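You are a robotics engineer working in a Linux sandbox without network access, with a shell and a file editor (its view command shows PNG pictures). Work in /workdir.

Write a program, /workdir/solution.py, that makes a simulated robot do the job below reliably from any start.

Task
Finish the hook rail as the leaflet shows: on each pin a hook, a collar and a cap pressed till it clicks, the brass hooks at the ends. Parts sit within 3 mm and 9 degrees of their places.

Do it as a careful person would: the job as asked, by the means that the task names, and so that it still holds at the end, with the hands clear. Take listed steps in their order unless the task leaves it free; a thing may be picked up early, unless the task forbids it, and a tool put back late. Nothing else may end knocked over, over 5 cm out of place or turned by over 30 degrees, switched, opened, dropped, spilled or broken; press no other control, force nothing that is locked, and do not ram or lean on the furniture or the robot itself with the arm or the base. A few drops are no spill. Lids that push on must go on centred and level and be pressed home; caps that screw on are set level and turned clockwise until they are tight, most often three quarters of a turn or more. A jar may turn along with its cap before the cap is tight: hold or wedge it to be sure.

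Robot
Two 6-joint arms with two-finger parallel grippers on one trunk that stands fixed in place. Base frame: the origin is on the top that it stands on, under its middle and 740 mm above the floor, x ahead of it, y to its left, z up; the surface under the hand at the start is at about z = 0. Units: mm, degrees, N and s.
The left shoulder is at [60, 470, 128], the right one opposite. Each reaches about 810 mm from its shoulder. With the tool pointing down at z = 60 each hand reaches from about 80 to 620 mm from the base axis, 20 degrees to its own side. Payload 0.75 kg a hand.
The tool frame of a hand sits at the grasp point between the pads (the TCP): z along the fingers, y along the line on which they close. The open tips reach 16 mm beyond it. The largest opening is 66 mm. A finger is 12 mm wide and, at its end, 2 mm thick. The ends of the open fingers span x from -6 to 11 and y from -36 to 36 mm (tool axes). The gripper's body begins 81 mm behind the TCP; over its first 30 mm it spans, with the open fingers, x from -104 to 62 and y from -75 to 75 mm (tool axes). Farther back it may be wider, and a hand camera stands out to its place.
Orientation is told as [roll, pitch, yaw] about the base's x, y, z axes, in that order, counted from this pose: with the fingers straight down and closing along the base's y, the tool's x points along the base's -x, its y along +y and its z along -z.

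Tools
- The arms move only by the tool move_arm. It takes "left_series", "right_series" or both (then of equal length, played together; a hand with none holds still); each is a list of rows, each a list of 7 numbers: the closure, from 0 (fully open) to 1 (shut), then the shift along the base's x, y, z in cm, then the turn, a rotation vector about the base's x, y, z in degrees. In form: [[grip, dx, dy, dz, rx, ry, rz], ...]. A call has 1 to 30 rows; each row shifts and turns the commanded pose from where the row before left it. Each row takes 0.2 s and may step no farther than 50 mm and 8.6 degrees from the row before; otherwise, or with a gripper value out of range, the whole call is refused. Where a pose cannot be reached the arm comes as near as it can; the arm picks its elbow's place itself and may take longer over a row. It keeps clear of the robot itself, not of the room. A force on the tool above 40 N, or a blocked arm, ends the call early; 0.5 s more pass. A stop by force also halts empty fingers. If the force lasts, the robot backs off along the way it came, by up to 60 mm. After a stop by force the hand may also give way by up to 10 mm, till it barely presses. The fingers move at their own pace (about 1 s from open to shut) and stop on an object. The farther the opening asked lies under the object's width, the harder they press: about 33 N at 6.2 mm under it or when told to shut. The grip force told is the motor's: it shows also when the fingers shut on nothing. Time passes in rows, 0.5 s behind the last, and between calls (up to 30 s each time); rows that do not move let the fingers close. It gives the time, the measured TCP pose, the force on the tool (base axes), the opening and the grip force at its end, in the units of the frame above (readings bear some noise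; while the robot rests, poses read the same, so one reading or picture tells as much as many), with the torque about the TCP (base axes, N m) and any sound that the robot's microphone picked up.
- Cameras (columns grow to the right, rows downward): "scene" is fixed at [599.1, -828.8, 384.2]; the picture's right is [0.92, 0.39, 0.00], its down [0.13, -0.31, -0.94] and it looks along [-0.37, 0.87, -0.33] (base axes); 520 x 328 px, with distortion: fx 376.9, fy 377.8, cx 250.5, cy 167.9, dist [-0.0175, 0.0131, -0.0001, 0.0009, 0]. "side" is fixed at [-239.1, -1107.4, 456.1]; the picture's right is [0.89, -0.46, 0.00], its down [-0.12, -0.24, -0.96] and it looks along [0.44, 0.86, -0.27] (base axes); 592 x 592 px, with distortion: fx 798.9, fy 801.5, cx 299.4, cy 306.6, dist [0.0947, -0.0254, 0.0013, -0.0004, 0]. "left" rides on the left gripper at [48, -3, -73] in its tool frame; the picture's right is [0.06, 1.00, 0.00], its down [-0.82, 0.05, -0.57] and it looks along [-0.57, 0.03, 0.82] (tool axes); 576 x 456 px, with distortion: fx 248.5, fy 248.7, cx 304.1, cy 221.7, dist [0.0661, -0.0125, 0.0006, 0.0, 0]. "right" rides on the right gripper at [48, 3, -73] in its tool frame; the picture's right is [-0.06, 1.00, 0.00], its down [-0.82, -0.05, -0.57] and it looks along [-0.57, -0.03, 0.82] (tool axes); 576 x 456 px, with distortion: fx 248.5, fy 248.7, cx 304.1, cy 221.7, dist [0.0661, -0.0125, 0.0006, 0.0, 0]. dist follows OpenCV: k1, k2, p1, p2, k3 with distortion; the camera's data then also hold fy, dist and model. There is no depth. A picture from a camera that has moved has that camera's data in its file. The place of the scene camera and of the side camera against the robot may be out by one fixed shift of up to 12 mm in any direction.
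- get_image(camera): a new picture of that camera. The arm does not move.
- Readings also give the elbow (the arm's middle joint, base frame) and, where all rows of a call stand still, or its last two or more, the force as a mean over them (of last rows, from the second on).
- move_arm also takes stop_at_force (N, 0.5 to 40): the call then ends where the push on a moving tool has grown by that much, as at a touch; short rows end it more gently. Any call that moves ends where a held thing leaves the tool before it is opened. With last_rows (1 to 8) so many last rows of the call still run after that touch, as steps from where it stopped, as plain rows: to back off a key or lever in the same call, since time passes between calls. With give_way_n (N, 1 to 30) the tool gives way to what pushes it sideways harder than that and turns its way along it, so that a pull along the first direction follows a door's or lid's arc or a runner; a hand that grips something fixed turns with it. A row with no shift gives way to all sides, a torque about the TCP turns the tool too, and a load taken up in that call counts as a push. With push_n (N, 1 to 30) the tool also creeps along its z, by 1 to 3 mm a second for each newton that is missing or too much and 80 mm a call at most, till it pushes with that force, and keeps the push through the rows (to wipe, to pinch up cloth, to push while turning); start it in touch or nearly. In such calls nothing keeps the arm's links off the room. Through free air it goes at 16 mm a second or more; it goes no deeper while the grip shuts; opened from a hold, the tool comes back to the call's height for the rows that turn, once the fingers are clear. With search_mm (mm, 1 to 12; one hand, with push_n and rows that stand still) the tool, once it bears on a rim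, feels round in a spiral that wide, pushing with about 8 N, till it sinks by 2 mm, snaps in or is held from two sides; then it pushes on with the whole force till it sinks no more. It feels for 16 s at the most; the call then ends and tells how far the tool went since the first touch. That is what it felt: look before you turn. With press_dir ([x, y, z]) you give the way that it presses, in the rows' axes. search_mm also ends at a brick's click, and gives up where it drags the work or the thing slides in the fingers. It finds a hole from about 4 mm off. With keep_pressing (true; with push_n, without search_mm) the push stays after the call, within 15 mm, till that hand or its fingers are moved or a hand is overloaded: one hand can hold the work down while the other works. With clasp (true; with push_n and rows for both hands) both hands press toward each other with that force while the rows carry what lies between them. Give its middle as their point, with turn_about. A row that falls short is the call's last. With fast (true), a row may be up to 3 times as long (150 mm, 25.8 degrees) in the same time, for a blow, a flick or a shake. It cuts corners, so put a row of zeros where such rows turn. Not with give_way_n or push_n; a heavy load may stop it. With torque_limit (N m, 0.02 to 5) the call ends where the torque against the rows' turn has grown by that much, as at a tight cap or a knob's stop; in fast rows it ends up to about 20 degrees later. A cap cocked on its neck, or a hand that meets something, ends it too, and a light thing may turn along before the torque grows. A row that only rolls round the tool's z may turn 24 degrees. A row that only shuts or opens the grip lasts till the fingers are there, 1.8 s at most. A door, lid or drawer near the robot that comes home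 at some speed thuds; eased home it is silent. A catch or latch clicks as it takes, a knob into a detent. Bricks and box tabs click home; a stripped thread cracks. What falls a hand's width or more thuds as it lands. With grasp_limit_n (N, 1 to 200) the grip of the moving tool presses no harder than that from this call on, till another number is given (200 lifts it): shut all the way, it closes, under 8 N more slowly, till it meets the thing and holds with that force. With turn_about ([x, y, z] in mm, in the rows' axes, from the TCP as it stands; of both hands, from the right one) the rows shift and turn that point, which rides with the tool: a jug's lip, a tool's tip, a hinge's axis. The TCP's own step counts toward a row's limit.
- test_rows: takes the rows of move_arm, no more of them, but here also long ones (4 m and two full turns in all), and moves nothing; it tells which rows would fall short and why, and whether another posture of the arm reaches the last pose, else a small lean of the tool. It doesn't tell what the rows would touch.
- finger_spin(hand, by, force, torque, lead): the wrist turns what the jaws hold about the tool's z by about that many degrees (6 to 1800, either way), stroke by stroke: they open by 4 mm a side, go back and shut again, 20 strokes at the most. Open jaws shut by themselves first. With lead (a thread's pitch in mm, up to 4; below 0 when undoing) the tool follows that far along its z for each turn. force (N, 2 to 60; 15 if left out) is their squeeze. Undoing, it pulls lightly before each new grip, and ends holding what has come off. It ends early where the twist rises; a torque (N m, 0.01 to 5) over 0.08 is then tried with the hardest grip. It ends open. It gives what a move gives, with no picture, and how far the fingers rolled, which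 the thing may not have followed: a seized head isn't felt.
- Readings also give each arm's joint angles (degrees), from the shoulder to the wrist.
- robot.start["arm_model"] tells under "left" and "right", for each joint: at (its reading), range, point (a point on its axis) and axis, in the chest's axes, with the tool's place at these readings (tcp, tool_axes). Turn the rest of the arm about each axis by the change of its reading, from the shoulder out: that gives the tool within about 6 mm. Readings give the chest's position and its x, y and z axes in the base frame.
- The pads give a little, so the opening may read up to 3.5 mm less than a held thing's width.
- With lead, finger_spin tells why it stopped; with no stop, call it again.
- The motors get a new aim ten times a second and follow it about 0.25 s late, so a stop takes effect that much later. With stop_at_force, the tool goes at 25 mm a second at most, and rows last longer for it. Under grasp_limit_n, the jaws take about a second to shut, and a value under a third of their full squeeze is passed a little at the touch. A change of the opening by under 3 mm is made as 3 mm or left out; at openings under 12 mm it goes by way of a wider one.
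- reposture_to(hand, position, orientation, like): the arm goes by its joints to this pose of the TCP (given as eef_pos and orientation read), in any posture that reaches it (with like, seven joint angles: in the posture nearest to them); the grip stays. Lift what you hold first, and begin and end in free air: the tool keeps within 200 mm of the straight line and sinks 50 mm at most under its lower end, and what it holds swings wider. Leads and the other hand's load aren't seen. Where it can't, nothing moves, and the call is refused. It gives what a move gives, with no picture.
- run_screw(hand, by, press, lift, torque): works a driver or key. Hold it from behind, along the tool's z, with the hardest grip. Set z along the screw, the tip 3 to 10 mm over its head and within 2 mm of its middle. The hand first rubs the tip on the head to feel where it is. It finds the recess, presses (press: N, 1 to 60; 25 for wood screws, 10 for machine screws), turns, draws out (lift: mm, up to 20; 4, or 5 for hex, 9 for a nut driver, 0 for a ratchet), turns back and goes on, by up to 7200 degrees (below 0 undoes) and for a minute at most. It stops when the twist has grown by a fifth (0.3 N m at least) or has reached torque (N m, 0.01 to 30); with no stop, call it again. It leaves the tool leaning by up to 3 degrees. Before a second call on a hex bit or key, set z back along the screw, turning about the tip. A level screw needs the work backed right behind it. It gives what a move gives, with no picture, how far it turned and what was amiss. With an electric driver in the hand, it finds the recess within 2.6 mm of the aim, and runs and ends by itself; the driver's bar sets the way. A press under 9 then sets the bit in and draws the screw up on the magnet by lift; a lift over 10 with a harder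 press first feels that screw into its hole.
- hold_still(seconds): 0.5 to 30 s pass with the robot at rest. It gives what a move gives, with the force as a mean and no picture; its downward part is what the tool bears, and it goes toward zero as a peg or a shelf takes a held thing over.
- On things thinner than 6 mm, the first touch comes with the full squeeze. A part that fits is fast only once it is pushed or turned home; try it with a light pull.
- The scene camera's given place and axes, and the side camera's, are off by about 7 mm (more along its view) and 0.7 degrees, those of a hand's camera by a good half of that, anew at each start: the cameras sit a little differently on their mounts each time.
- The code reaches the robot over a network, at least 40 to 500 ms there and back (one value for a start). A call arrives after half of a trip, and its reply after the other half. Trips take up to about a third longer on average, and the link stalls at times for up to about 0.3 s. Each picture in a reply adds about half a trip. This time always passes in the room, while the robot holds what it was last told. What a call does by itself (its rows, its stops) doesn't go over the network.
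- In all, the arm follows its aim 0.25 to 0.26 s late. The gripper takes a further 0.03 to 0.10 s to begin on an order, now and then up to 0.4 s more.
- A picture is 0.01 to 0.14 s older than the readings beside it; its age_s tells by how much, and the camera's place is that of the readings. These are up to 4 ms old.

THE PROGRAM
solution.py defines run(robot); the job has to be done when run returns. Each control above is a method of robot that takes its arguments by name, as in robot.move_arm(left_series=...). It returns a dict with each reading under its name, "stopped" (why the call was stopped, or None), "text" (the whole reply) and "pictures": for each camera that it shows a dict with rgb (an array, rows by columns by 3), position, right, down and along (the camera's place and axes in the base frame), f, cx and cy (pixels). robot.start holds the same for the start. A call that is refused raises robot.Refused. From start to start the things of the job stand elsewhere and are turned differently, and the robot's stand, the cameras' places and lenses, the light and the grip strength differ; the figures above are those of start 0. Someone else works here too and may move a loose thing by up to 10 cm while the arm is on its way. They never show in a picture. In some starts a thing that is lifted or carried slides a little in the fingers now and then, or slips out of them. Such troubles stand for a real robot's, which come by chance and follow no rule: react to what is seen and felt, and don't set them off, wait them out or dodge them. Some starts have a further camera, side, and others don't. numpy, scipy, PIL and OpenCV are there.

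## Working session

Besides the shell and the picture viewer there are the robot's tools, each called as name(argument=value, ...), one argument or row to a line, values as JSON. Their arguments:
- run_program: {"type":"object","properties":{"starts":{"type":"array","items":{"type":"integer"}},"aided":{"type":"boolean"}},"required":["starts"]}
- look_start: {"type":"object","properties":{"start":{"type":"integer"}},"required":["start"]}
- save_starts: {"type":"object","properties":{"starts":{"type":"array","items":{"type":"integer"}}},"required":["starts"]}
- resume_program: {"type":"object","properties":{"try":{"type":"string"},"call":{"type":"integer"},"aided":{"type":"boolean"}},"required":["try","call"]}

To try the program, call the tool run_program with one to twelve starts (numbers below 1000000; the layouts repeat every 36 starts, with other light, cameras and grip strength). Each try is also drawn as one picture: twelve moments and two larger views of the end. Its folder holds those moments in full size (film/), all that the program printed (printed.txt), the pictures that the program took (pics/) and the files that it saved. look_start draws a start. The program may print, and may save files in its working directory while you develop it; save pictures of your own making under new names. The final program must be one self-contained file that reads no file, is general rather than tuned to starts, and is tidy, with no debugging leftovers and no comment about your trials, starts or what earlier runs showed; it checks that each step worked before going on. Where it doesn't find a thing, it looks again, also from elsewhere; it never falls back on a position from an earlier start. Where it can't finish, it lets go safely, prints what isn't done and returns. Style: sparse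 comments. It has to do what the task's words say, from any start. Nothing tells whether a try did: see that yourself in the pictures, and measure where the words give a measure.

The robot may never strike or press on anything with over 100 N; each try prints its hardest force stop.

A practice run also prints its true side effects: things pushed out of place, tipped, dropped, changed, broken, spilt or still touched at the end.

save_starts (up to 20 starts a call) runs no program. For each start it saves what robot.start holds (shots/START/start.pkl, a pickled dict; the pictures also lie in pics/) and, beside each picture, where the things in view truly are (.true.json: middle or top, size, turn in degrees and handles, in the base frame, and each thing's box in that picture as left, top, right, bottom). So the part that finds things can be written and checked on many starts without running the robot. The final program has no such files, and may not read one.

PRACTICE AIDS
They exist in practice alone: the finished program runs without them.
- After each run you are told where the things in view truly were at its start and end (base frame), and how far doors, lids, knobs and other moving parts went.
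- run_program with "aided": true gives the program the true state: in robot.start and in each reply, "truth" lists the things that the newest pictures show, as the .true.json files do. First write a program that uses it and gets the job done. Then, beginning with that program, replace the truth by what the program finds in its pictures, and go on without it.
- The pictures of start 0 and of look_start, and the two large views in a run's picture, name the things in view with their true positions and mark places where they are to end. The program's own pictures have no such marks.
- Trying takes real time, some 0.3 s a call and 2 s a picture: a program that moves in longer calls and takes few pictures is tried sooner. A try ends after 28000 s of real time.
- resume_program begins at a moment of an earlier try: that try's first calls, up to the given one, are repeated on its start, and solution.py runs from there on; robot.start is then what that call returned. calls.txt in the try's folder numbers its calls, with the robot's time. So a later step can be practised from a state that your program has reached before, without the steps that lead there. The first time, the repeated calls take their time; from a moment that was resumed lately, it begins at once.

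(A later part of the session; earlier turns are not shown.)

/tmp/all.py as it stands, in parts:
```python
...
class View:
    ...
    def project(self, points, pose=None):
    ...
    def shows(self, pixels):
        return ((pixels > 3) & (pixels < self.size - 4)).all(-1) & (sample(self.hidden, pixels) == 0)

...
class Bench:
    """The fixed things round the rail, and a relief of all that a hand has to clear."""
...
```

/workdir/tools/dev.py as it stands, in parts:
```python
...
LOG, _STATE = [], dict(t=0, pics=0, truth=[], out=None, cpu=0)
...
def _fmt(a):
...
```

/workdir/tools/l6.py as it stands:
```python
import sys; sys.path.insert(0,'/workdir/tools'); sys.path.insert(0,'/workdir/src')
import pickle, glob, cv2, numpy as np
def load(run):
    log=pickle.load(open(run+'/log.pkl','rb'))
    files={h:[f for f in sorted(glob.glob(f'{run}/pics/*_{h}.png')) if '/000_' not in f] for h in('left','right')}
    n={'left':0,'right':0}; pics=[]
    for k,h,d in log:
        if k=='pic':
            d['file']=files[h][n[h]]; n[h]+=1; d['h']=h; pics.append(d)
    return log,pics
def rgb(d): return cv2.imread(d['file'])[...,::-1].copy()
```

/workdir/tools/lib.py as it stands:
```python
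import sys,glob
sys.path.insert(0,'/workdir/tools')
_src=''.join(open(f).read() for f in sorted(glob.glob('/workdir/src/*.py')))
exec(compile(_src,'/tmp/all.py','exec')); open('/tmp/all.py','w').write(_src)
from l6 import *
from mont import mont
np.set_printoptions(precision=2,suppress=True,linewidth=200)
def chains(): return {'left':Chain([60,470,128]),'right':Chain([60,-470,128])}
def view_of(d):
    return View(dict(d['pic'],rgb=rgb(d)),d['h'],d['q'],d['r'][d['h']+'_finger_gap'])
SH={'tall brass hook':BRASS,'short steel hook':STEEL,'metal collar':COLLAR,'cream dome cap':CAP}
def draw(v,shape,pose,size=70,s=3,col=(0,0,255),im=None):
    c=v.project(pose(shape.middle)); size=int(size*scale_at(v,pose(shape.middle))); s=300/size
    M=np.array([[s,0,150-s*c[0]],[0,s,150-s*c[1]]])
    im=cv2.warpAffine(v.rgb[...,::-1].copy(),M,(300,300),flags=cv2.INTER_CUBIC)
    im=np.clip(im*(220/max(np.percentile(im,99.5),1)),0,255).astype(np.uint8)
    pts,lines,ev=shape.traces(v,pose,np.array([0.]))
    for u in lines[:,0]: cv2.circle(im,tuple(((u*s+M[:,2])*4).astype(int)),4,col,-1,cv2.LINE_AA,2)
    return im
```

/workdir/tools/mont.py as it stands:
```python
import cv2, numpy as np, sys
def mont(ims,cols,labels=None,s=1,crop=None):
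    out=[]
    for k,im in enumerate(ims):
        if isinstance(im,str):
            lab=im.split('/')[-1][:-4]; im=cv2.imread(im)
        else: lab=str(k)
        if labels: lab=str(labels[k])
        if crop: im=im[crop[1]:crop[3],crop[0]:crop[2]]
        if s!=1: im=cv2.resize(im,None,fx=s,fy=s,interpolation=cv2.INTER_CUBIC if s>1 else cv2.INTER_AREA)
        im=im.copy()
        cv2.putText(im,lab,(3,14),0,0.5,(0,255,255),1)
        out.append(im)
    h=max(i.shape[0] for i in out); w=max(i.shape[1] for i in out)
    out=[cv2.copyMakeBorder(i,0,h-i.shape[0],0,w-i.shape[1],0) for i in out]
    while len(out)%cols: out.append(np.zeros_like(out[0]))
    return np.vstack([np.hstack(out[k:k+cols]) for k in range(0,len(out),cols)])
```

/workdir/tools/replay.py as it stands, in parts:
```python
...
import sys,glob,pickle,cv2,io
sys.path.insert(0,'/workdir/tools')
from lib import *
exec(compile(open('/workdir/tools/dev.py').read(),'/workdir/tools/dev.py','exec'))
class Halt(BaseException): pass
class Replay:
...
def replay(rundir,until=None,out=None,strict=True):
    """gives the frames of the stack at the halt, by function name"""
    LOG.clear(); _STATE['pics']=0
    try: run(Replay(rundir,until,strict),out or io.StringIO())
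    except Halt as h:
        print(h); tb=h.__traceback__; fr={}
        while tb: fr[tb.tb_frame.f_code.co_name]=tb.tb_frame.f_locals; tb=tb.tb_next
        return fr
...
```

```bash
cd /workdir; sed -n 1,75p runs/011_start0/trace.txt | cut -c1-230
```

```text
25 c14 p6 calibrated left 29 [361.0 8.2 -0.00]
48 c25 p11 calibrated right 30 [361.8 8.2 -0.00]
125 c50 p23 survey <brass 0.94 306,287,46 t0 |-3,-3,-1 t0> <brass 0.83 306,356,46 t0 |-3,-3,-1 t0> <steel 0.78 384,341,36 t0 |-1,-4,-1 t0> <steel 0.46 418,442,36 t0 |-2,-2,-1 t0> <steel 0.82 423,281,36 t0 |0,-3,-1 t0> <cap 0.94 27
125 c50 p23 ===== brass hook 4
137 c53 p24 inspect left 1 <brass 0.72 306,287,46 t0 |-3,-2,-1 t0>
137 c53 p24 grasp True <w11 o36 pt[3.2 0.0 13.0] lean0 c0.3>
150 c56 p25 hover <brass 0.83 306,287,46 t0 |-3,-2,0 t0> [0.72 0.96] [0.36 0.32 0.34 0.01 -0.00 -0.01]
155 c59 p25 shut [0.31 0.43 -0.27] 9.90 10.70
160 c62 p26 weigh [0.97] 1.09 [0.44 0.18 -1.1 -0.59 0.87 -0.06]
160 c62 p26 sight 2 [361.7 8.1 -0.10]
164 c64 p26 entered True [-0.53 0.03 17.6]
168 c66 p26 seated True [-0.14 -0.23 1.8]
172 c70 p27   pin 4 brass hook 0.97 [-0.37 -0.47 0.32 -0.09 -0.23 -0.02]
172 c70 p27 sight 3 [361.7 7.9 0.00]
172 c70 p27 ===== brass hook 0
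176 c72 p28 inspect left 1 <brass 0.89 305,357,46 t0 |-4,-3,-1 t0>
176 c72 p28 grasp True <w11 o36 pt[3.2 0.0 13.0] lean0 c0.0>
183 c74 p29 hover <brass 0.94 306,358,46 t1 |-3,-2,0 t0> [0.92 0.98] [0.63 0.68 0.41 -0.00 -0.01 -0.00]
188 c77 p29 shut [-0.15 -0.12 -0.20] 9.90 10.70
195 c80 p30 weigh [0.97] 1.09 [0.63 0.15 -1.1 -0.28 1.3 0.11]
200 c82 p30 put [0.04 -0.54 0.32] <brass 1.00 250,8,47 t1>
221 c89 p31 inspect right 1 <brass 0.84 250,7,46 t0 |-4,-1,0 t0>
221 c89 p31 grasp True <w11 o36 pt[3.2 0.0 13.0] lean0 c0.2>
229 c91 p32 hover <brass 0.90 251,7,46 t0 |-4,0,0 t0> [0.86 0.97] [0.29 0.59 0.51 0.01 -0.01 -0.00]
234 c94 p32 shut [-0.01 -0.14 0.72] 9.90 10.70
240 c97 p33 weigh [0.98] 1.10 [0.80 0.77 -0.43 -0.48 0.32 1.0]
240 c97 p33 sight 2 [361.0 8.4 -0.24]
246 c100 p33 entered True [1.9 0.08 18.0]
250 c102 p33 seated True [2.0 0.67 1.6]
255 c106 p34   pin 0 brass hook 0.97 [1.6 0.26 0.26 -0.17 -0.18 -0.00]
255 c106 p34 sight 3 [360.9 8.7 -0.13]
255 c106 p34 ===== steel hook 3
267 c110 p35 inspect left 1 <steel 0.86 422,282,36 t1 |-2,-2,-1 t0>
267 c110 p35 grasp True <w11 o36 pt[3.2 0.0 13.0] lean0 c0.1>
276 c112 p36 hover <steel 0.89 422,282,37 t1 |-2,-1,-1 t0> [0.86 0.92] [-0.01 0.11 0.42 -0.00 0.00 -0.00]
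282 c115 p36 shut [-0.26 -0.14 0.50] 9.90 10.70
293 c119 p37 weigh [0.94] 1.06 [0.05 -0.13 -0.76 -0.00 0.61 -0.15]
293 c119 p37   pin 4 brass hook 0.93 [-0.39 -0.62 0.15 0.91 0.17 0.05]
293 c119 p37 sight 3 [360.8 8.5 -0.05]
300 c122 p37 entered True [1.2 -0.66 17.4]
304 c124 p37 seated True [1.6 -1.4 1.6]
309 c128 p38   pin 3 steel hook 0.88 [1.8 -1.3 0.53 -0.20 -0.39 0.68]
309 c128 p38   pin 4 brass hook 0.93 [0.70 -1.9 0.94 0.85 0.29 -0.14]
309 c128 p38 sight 4 [361.3 7.6 -0.11]
309 c128 p38 ===== steel hook 2
314 c130 p39 inspect left 1 <steel 0.75 381,340,37 t0 |-3,-4,-1 t0>
314 c130 p39 grasp False <w11 o27 pt[3.2 0.0 12.0] lean0 c0.0>
325 c132 p40 hover <steel 0.78 382,341,37 t0 |-2,-3,0 t0> [0.75 0.87] [0.91 0.97 0.63 -0.00 0.00 -0.00]
330 c135 p40 shut [-0.03 0.03 0.81] 9.90 10.70
339 c138 p41 weigh [0.93] 1.05 [0.07 -0.06 -0.25 -0.59 0.15 -0.32]
344 c140 p41 put [-0.12 -1.1 0.64] <steel 1.00 251,7,37 t0>
351 c145 p42 inspect left 1 <steel 0.83 251,6,37 t0 |-6,-2,-1 t0>
351 c145 p42 grasp True <w11 o36 pt[3.2 0.0 13.0] lean0 c0.0>
356 c147 p43 hover <steel 0.86 251,6,37 t0 |-5,-1,-1 t0> [0.82 0.91] [0.67 0.31 0.22 -0.01 -0.00 -0.00]
361 c150 p43 shut [-0.09 0.32 -0.73] 9.90 10.70
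367 c153 p44 weigh [0.90] 1.02 [0.01 -0.17 -0.57 0.03 0.38 -0.53]
367 c153 p44   pin 3 steel hook 0.67 [0.89 -0.56 1.0 -0.22 -0.01 0.56]
367 c153 p44 sight 3 [361.2 7.6 -0.19]
374 c156 p44 entered True [-0.77 1.3 13.2]
377 c158 p44 seated True [-0.31 0.49 1.6]
382 c162 p45   pin 2 steel hook 0.88 [-0.08 0.38 0.19 -0.00 -0.06 -0.32]
382 c162 p45   pin 3 steel hook 0.67 [-0.16 0.22 0.99 -0.08 -0.02 0.70]
382 c162 p45 sight 4 [360.5 8.2 -0.34]
382 c162 p45 ===== steel hook 1
559 c252 p90 ===== collar 0
567 c255 p91 inspect right 1 <colla 0.91 385,-245,22 t0 |-5,-1,0 t0>
567 c255 p91 grasp True <w15 o36 pt[3.2 0.0 13.0] lean0 c0.1>
576 c257 p92 hover <colla 0.92 384,-245,23 t1 |-5,-1,0 t0> [0.92 0.93] [-0.10 0.08 0.62 0.00 -0.01 -0.09]
583 c261 p92 shut [-0.28 -0.46 -0.81] 13.50 15.00
593 c265 p93 weigh [0.96] 1.08 [0.07 0.07 -0.13 -0.25 -0.30 -0.06]
593 c265 p93 sight 2 [360.3 8.9 -0.35]
600 c268 p93 entered True [0.43 -0.67 17.3]
603 c270 p93 seated True [1.3 -0.48 4.1]
608 c274 p94   pin 0 collar 0.94 [0.95 -0.33 0.08 -0.06 0.19 -0.00]
608 c274 p94 sight 3 [360.7 8.9 -0.35]
```

```bash
cd /workdir; grep -n "TROUBLE\|=====\|!!\|END" runs/011_start0/trace.txt | cut -c1-150; grep -A24 "===== steel hook 1" runs/011_start0/trace.txt | cut -c1-200
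```

```text
4:125 c50 p23 ===== brass hook 4
15:172 c70 p27 ===== brass hook 0
32:255 c106 p34 ===== steel hook 3
45:309 c128 p38 ===== steel hook 2
64:382 c162 p45 ===== steel hook 1
65:559 c252 p90 ===== collar 0
76:608 c274 p94 ===== collar 1
77:608 c274 p94 ===== collar 2
96:692 c311 p101 ===== collar 3
117:779 c351 p108 ===== collar 4
136:869 c392 p115 ===== cap 0
145:918 c415 p118 !! snap None
149:923 c419 p119 ===== cap 1
150:923 c419 p119 ===== cap 2
166:1026 c456 p126 TROUBLE the part did not go onto its pin
172:1038 c464 p127 !! snap None
177:1043 c468 p128 ===== cap 3
195:1127 c505 p134 !! snap None
201:1132 c509 p135 ===== cap 4
218:1213 c544 p141 !! snap None
223:1225 c550 p142 END cpu 228.71
382 c162 p45 ===== steel hook 1
559 c252 p90 ===== collar 0
567 c255 p91 inspect right 1 <colla 0.91 385,-245,22 t0 |-5,-1,0 t0>
567 c255 p91 grasp True <w15 o36 pt[3.2 0.0 13.0] lean0 c0.1>
576 c257 p92 hover <colla 0.92 384,-245,23 t1 |-5,-1,0 t0> [0.92 0.93] [-0.10 0.08 0.62 0.00 -0.01 -0.09]
583 c261 p92 shut [-0.28 -0.46 -0.81] 13.50 15.00
593 c265 p93 weigh [0.96] 1.08 [0.07 0.07 -0.13 -0.25 -0.30 -0.06]
593 c265 p93 sight 2 [360.3 8.9 -0.35]
600 c268 p93 entered True [0.43 -0.67 17.3]
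603 c270 p93 seated True [1.3 -0.48 4.1]
608 c274 p94   pin 0 collar 0.94 [0.95 -0.33 0.08 -0.06 0.19 -0.00]
608 c274 p94 sight 3 [360.7 8.9 -0.35]
608 c274 p94 ===== collar 1
608 c274 p94 ===== collar 2
611 c276 p95 inspect right 1 <colla 0.76 504,-216,22 t0 |-5,-1,0 t0>
611 c276 p95 grasp True <w15 o36 pt[3.2 0.0 13.0] lean0 c0.1>
618 c278 p96 hover <colla 0.75 504,-216,22 t1 |-5,-1,0 t0> [0.76 0.77] [0.31 -0.30 0.12 0.01 0.01 0.22]
623 c281 p96 shut [0.02 -0.13 -0.34] 13.80 15.00
630 c284 p97 weigh [0.97] 1.09 [0.60 -0.01 -0.07 0.13 -0.56 -0.01]
636 c287 p97 put [0.38 1.6 1.2] <colla 1.00 252,10,23 t0>
657 c294 p98 inspect left 1 <colla 0.87 251,11,22 t0 |-5,-1,0 t0>
657 c294 p98 grasp True <w15 o36 pt[3.2 0.0 13.0] lean0 c0.1>
663 c296 p99 hover <colla 0.90 251,11,23 t0 |-4,-1,0 t0> [0.88 0.93] [0.15 0.04 0.69 0.00 0.00 -0.06]
668 c299 p99 shut [0.12 -0.53 0.54] 13.50 15.00
677 c302 p100 weigh [0.93] 1.05 [0.14 -0.09 0.15 0.24 0.13 -0.09]
```

```bash
cd /workdir; sed -n 3p runs/011_start0/trace.txt | tr '>' '\n' | grep -v "cap 0.[89]\|colla 0.[789]"; sed -n 150,172p runs/011_start0/trace.txt | cut -c1-200; cat > /tmp/r1.py <<'EOF'
import sys; sys.path.insert(0,'/workdir/tools')
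from replay import *
import replay as R
_note=Bench.note; ims=[]
def note(self,cal,view,ign):
    _note(self,cal,view,ign)
    c=np.array([418,442,36.]); px=view.project(c)
    if view.shows(px[None])[0] and len(ims)<12:
        near=[p for p in self.parts if np.linalg.norm(p.middle-c)<40]
        print(R._STATE['pics'],px.round(),[R._fmt(p) for p in near])
        x,y=px.astype(int); pad=lambda im:cv2.resize(np.pad(im,((60,60),(60,60),(0,0)))[y:y+120,x:x+120],(240,240))
        ims.append(np.vstack([pad(view.rgb[...,::-1].astype(np.uint8)),pad(np.dstack([np.clip(view.stains[0]*120,0,255),view.free*100,view.grey*255]).astype(np.uint8))]))
Bench.note=note
fr=replay('/workdir/runs/011_start0',175)
cv2.imwrite('/tmp/m.png',mont(ims,6))
EOF
OMP_NUM_THREADS=1 python /tmp/r1.py
```

```text
125 c50 p23 survey <brass 0.94 306,287,46 t0 |-3,-3,-1 t0
 <brass 0.83 306,356,46 t0 |-3,-3,-1 t0
 <steel 0.78 384,341,36 t0 |-1,-4,-1 t0
 <steel 0.46 418,442,36 t0 |-2,-2,-1 t0
 <steel 0.82 423,281,36 t0 |0,-3,-1 t0

923 c419 p119 ===== cap 2
927 c421 p120 inspect right 1 <cap 0.28 269,-260,26 t0 |-5,-1,0 t0>
934 c423 p121 inspect right 2 <cap 0.44 270,-259,26 t0 |-4,-1,1 t0>
934 c423 p121 grasp True <w15 o36 pt[3.2 0.0 13.0] lean0 c0.0>
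954 c425 p122 hover <cap 0.45 270,-260,27 t0 |-4,-1,1 t0> [0.28 0.67 0.44] [-0.29 -0.38 0.59 -0.00 0.00 -0.05]
960 c428 p122 shut [0.23 0.10 0.18] 14.10 15.00
966 c431 p123 weigh [0.67] 0.79 [0.12 -0.00 -0.07 -0.16 0.17 -0.08]
973 c434 p123 put [-0.08 0.35 1.3] <cap 1.00 251,8,27 t0>
987 c440 p124 inspect left 1 <cap 0.89 252,9,26 t0 |-4,-1,0 t0>
987 c440 p124 grasp True <w15 o36 pt[3.2 0.0 13.0] lean0 c0.0>
992 c442 p125 hover <cap 0.72 252,9,26 t0 |-4,-1,0 t0> [0.88 0.56] [0.10 -0.02 0.21 -0.01 0.00 0.10]
999 c446 p125 shut [0.25 -0.53 -0.77] 13.50 15.00
1008 c450 p126 weigh [0.73] 0.85 [0.12 -0.15 -0.08 -0.25 0.31 0.12]
1008 c450 p126   pin 3 collar 0.86 [-0.74 -0.52 0.05 0.34 0.40 -0.30]
1008 c450 p126 sight 3 [361.1 7.6 -0.10]
1026 c456 p126 entered False [2.7 1.2 21.2]
1026 c456 p126 TROUBLE the part did not go onto its pin
1030 c459 p127 weigh [0.72] 0.84 [0.07 0.06 -0.03 -1.2 0.29 0.10]
1030 c459 p127   pin 3 collar 0.84 [-1.1 1.1 0.15 0.30 0.28 -0.22]
1030 c459 p127 sight 3 [360.3 8.6 -0.18]
1034 c461 p127 entered True [-0.28 1.0 17.6]
1037 c463 p127 seated True [1.6 -1.1 14.3]
1038 c464 p127 !! snap NoneTraceback (most recent call last):
  File "/tmp/r1.py", line 14, in <module>
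    fr=replay('/workdir/runs/011_start0',175)
  File "/workdir/tools/replay.py", line 27, in replay
    try: run(Replay(rundir,until,strict),out or io.StringIO())
         ~~~^^^^^^^^^^^^^^^^^^^^^^^^^^^^^^^^^^^^^^^^^^^^^^^^^^
  File "/workdir/tools/dev.py", line 36, in run
    try: _run(_Recorder(robot))
         ~~~~^^^^^^^^^^^^^^^^^^
  File "/tmp/all.py", line 1793, in run
    undone = Job(robot).work()
  File "/tmp/all.py", line 1774, in work
    self.calibrate()
    ~~~~~~~~~~~~~~^^
  File "/tmp/all.py", line 1436, in calibrate
    trace("calibrated", arm.side, seen, self.calibration.x[-3:])
    ^^^^^
NameError: name 'trace' is not defined. Did you mean: 'place'? Or did you forget to import 'trace'?
```

View /tmp/m.png

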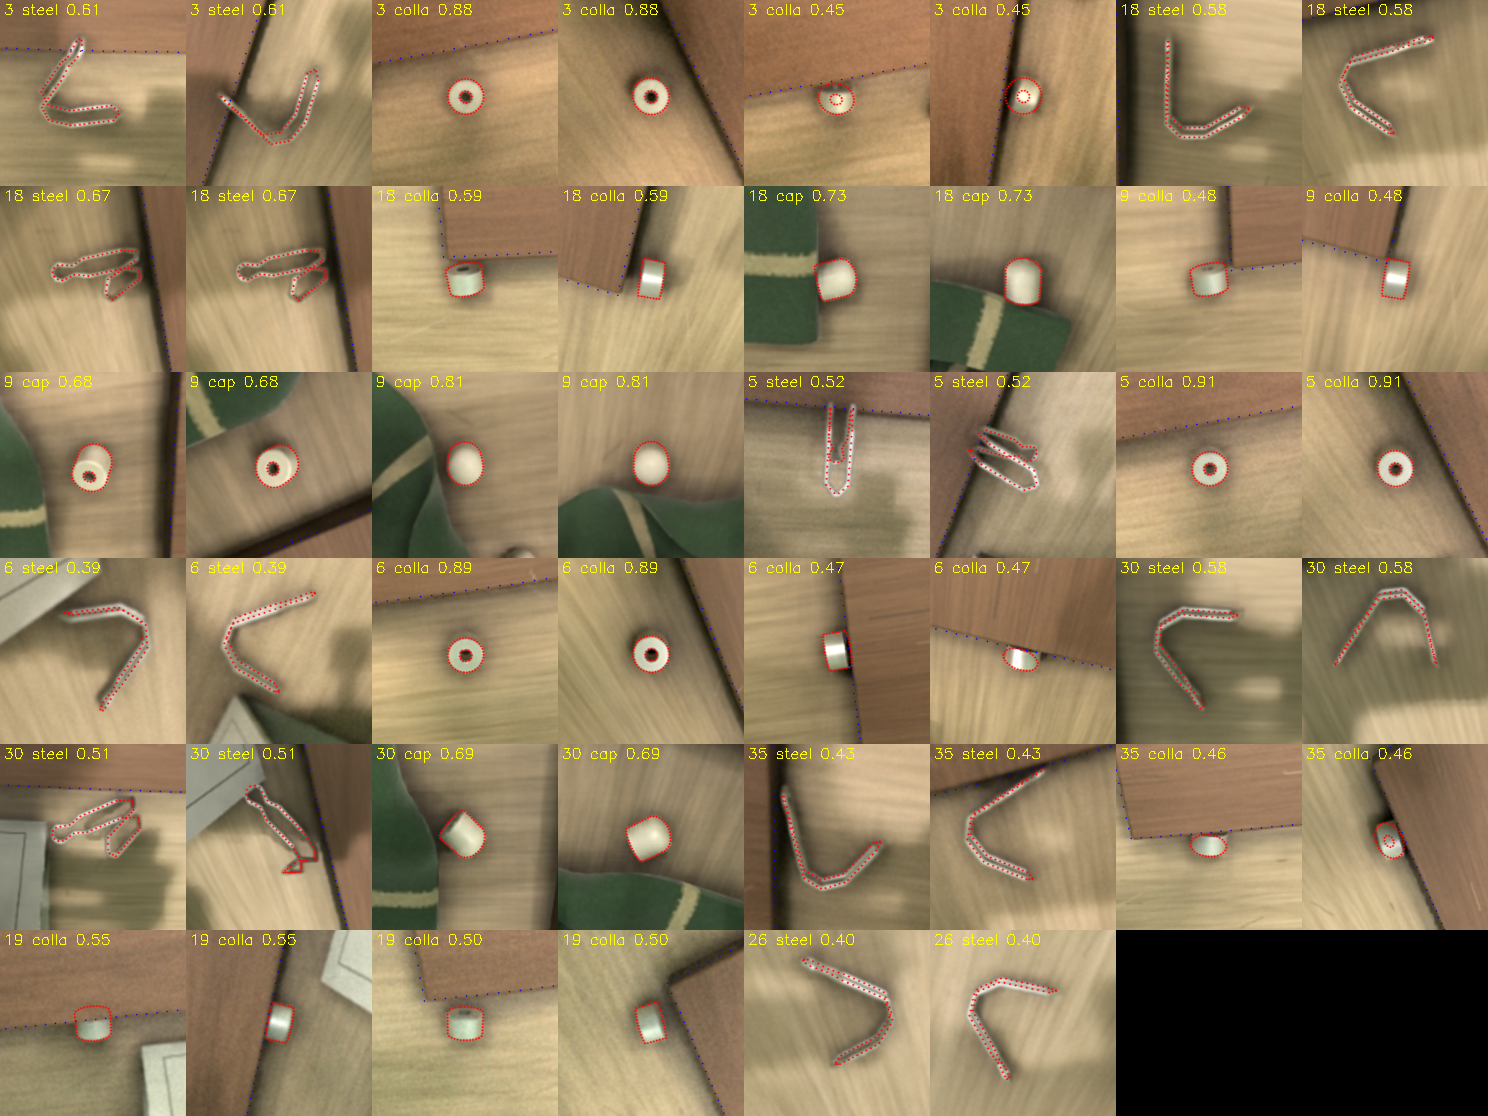

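```bash
cd /workdir; python - <<'EOF'
s=open('tools/replay.py').read()
s=s.replace("""from lib import *
exec(compile(open('/workdir/tools/dev.py').read(),'/workdir/tools/dev.py','exec'))
""","""import lib
exec(compile(open('/workdir/tools/dev.py').read(),'/workdir/tools/dev.py','exec'),lib.__dict__)
from lib import *
from lib import _STATE,_fmt
""")
open('tools/replay.py','w').write(s)
EOF
rm /tmp/m.png; OMP_NUM_THREADS=1 python /tmp/r1.py
```

```text
12 [536. 177.] ['<steel 0.41 418,444,36 t0 |-3,0,-1 t0>']
16 [295. 279.] ['<steel 0.41 418,444,36 t0 |-3,0,-1 t0>']
17 [300. 169.] ['<steel 0.46 418,442,36 t0 |-2,-2,-1 t0>']
24 [530. 206.] ['<steel 0.40 430,445,23 t90 |9,1,-15 t0>']
35 [569. 148.] ['<steel 0.96 417,444,37 t0 |-4,0,-1 t0>']
47 [401. 152.] ['<steel 0.96 417,444,37 t0 |-4,0,-1 t0>']
48 [372. 253.] ['<steel 0.96 417,444,37 t0 |-4,0,-1 t0>']
50 [218. 143.] ['<steel 0.96 417,444,37 t0 |-4,0,-1 t0>']
end 175
```

```bash
cd /workdir; ls runs/011_start0/pics | sed -n 5,8p; python - <<'EOF'
import sys,glob; sys.path.insert(0,'tools')
from mont import *
F=sorted((f for f in glob.glob('runs/011_start0/pics/*.png') if '/000_' not in f),key=lambda f:int(f.split('/')[-1].split('_')[0]))
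cv2.imwrite('/tmp/m.png',mont([F[i-1] for i in (120,121,122,123,126,128)],3,s=0.9,crop=(0,0,576,330)))
EOF
```

```text
000_scene.json
000_scene.png
000_side.json
000_side.png
```

View /tmp/m.png

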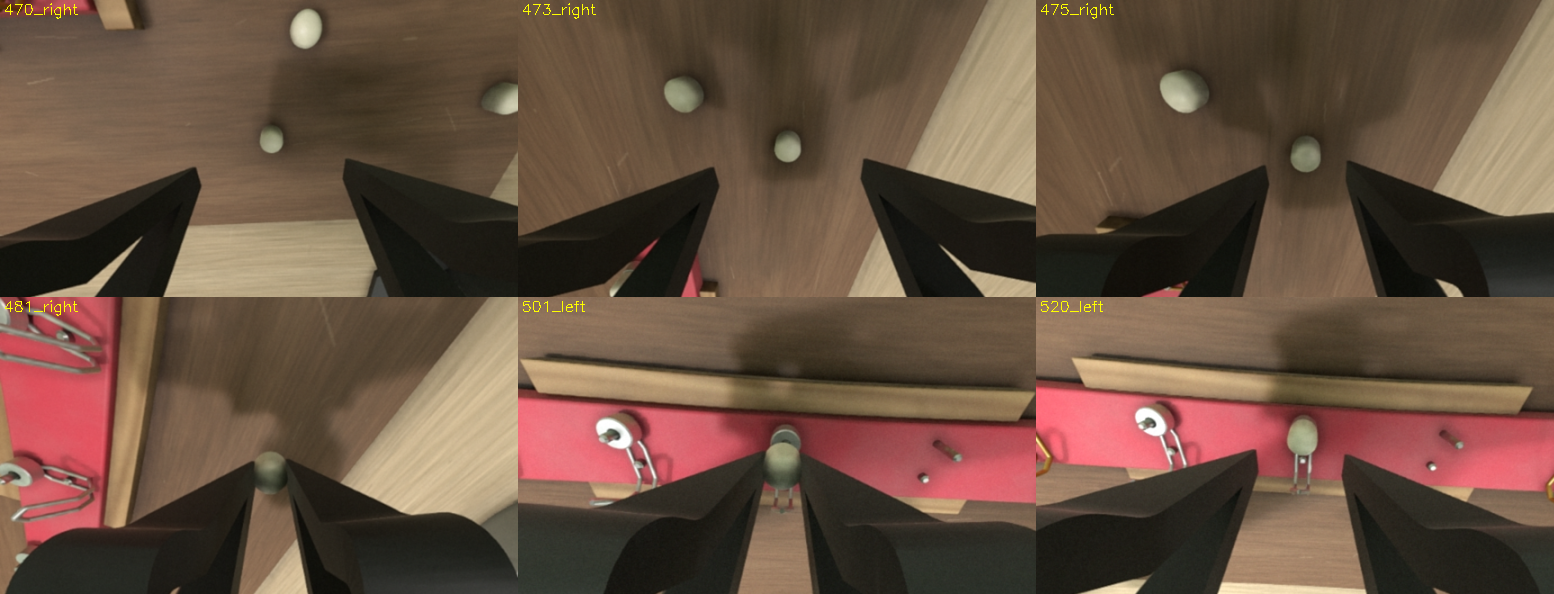

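```bash
cd /workdir; ls; wc -l src/*.py; cat tools/build.sh; cat src/a_geometry.py
```

```text
__pycache__
pics
runs
shots
solution.py
src
start0
tools
  118 src/a_geometry.py
  197 src/b_calibration.py
  164 src/c_rail.py
  222 src/d_shapes.py
  225 src/e_bench.py
  194 src/f_arm.py
  238 src/g_planner.py
  436 src/h_job.py
 1794 total
#!/bin/sh
# build.sh dev|final
cd /workdir
if [ "$1" = final ]; then cat src/*.py | grep -v '^ *trace(' > solution.py; else cat src/*.py tools/dev.py > solution.py; fi
python -m py_compile solution.py && python -m pyflakes solution.py 2>/dev/null | head
import cv2
import numpy as np
from scipy import ndimage as ndi
from scipy.linalg import block_diag
from scipy.spatial.transform import Rotation

UP = np.array([0.0, 0.0, 1.0])
DOWN = np.diag([-1.0, 1.0, -1.0])


def turn(vector):
    return cv2.Rodrigues(np.asarray(vector, float))[0]


def turn_vector(matrix):
    return Rotation.from_matrix(matrix).as_rotvec()


def about(axis, angle):
    c, s = np.cos(angle), np.sin(angle)
    i, j = (axis + 1) % 3, (axis + 2) % 3
    m = np.eye(3)
    m[i, i], m[j, j], m[j, i], m[i, j] = c, c, s, -s
    return m


def unit(v):
    v = np.asarray(v, float)
    return v / np.maximum(np.linalg.norm(v, axis=-1, keepdims=True), 1e-9)


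def wrap(angle):
    return (angle + np.pi) % (2 * np.pi) - np.pi


class Pose:
    def __init__(self, p=(0, 0, 0), R=None):
        self.p = np.array(p, float)
        self.R = np.eye(3) if R is None else R

    def __matmul__(self, other):
        return Pose(self.p + self.R @ other.p, self.R @ other.R)

    def __call__(self, points):
        return np.asarray(points, float) @ self.R.T + self.p

    def inv(self):
        return Pose(-self.R.T @ self.p, self.R.T)

    def shifted(self, shift):
        return Pose(self.p + shift, self.R)

    def nudged(self, x):
        return Pose(self.p + x[:3], turn(x[3:6]) @ self.R)

    def minus(self, other):
        return np.r_[self.p - other.p, turn_vector(self.R @ other.R.T)]


def hand_down(p, yaw=0.0):
    return Pose(p, about(2, yaw) @ DOWN)


class Chain:
    """Kinematics of one arm; angles in radians, right-handed, zero when it points up."""
    UPPER = np.array([59.5, 0.0, 300.0])
    FORE, HAND = 300.0, 199.75
    AXES = (2, 1, 1, 2, 1, 2)
    LOW = np.radians([-170, -95, 26, -150, 12, -171])
    HIGH = np.radians([170, 68, 170, 150, 121, 171])

    def __init__(self, shoulder):
        self.shoulder = np.array(shoulder, float)

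    def frames(self, q):
        R, p, points, axes = np.eye(3), self.shoulder, [], []
        for j, axis in enumerate(self.AXES):
            points.append(p)
            axes.append(R[:, axis])
            R = R @ about(axis, q[j])
            if j == 1:
                p = p + R @ self.UPPER
            elif j == 2:
                p = p + R[:, 2] * self.FORE
        return np.array(points), np.array(axes), Pose(p + R[:, 2] * self.HAND, R)

    def forward(self, q):
        return self.frames(q)[2]

    def jacobian(self, q):
        points, axes, tool = self.frames(q)
        return np.vstack([np.cross(axes, tool.p - points).T, axes.T])

    def weights(self, q):
        points, axes, tool = self.frames(q)
        masses = ((1.3, (points[1] + points[2]) / 2), (1.2, (points[2] + points[4]) / 2),
                  (1.0, tool([0, 0, -100])))
        moments = np.zeros(6)
        for (mass, centre), last in zip(masses, (2, 3, 5)):
            arms = np.cross(centre - points[:last], -UP)
            moments[:last] += mass * 0.00981 * (arms * axes[:last]).sum(1)
        return moments

    def inverse(self, pose):
        w = pose.p - pose.R[:, 2] * self.HAND - self.shoulder
        radius, upper = np.hypot(w[0], w[1]), np.linalg.norm(self.UPPER)
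        kink = np.arctan2(self.UPPER[0], self.UPPER[2])
        cosine = (w @ w - upper ** 2 - self.FORE ** 2) / (2 * upper * self.FORE)
        bend = np.arccos(np.clip(cosine, -1, 1))
        q0 = np.arctan2(w[1], w[0])
        q1 = (np.arctan2(radius, w[2]) - kink
              - np.arctan2(self.FORE * np.sin(bend), upper + self.FORE * np.cos(bend)))
        m = (about(2, q0) @ about(1, q1 + bend + kink)).T @ pose.R
        return np.array([q0, q1, bend + kink, np.arctan2(m[1, 2], m[0, 2]),
                         np.arccos(np.clip(m[2, 2], -1, 1)), np.arctan2(m[2, 1], -m[2, 0])])

    def margin(self, q):
        return np.degrees(min((q - self.LOW).min(), (self.HIGH - q).min()))
```

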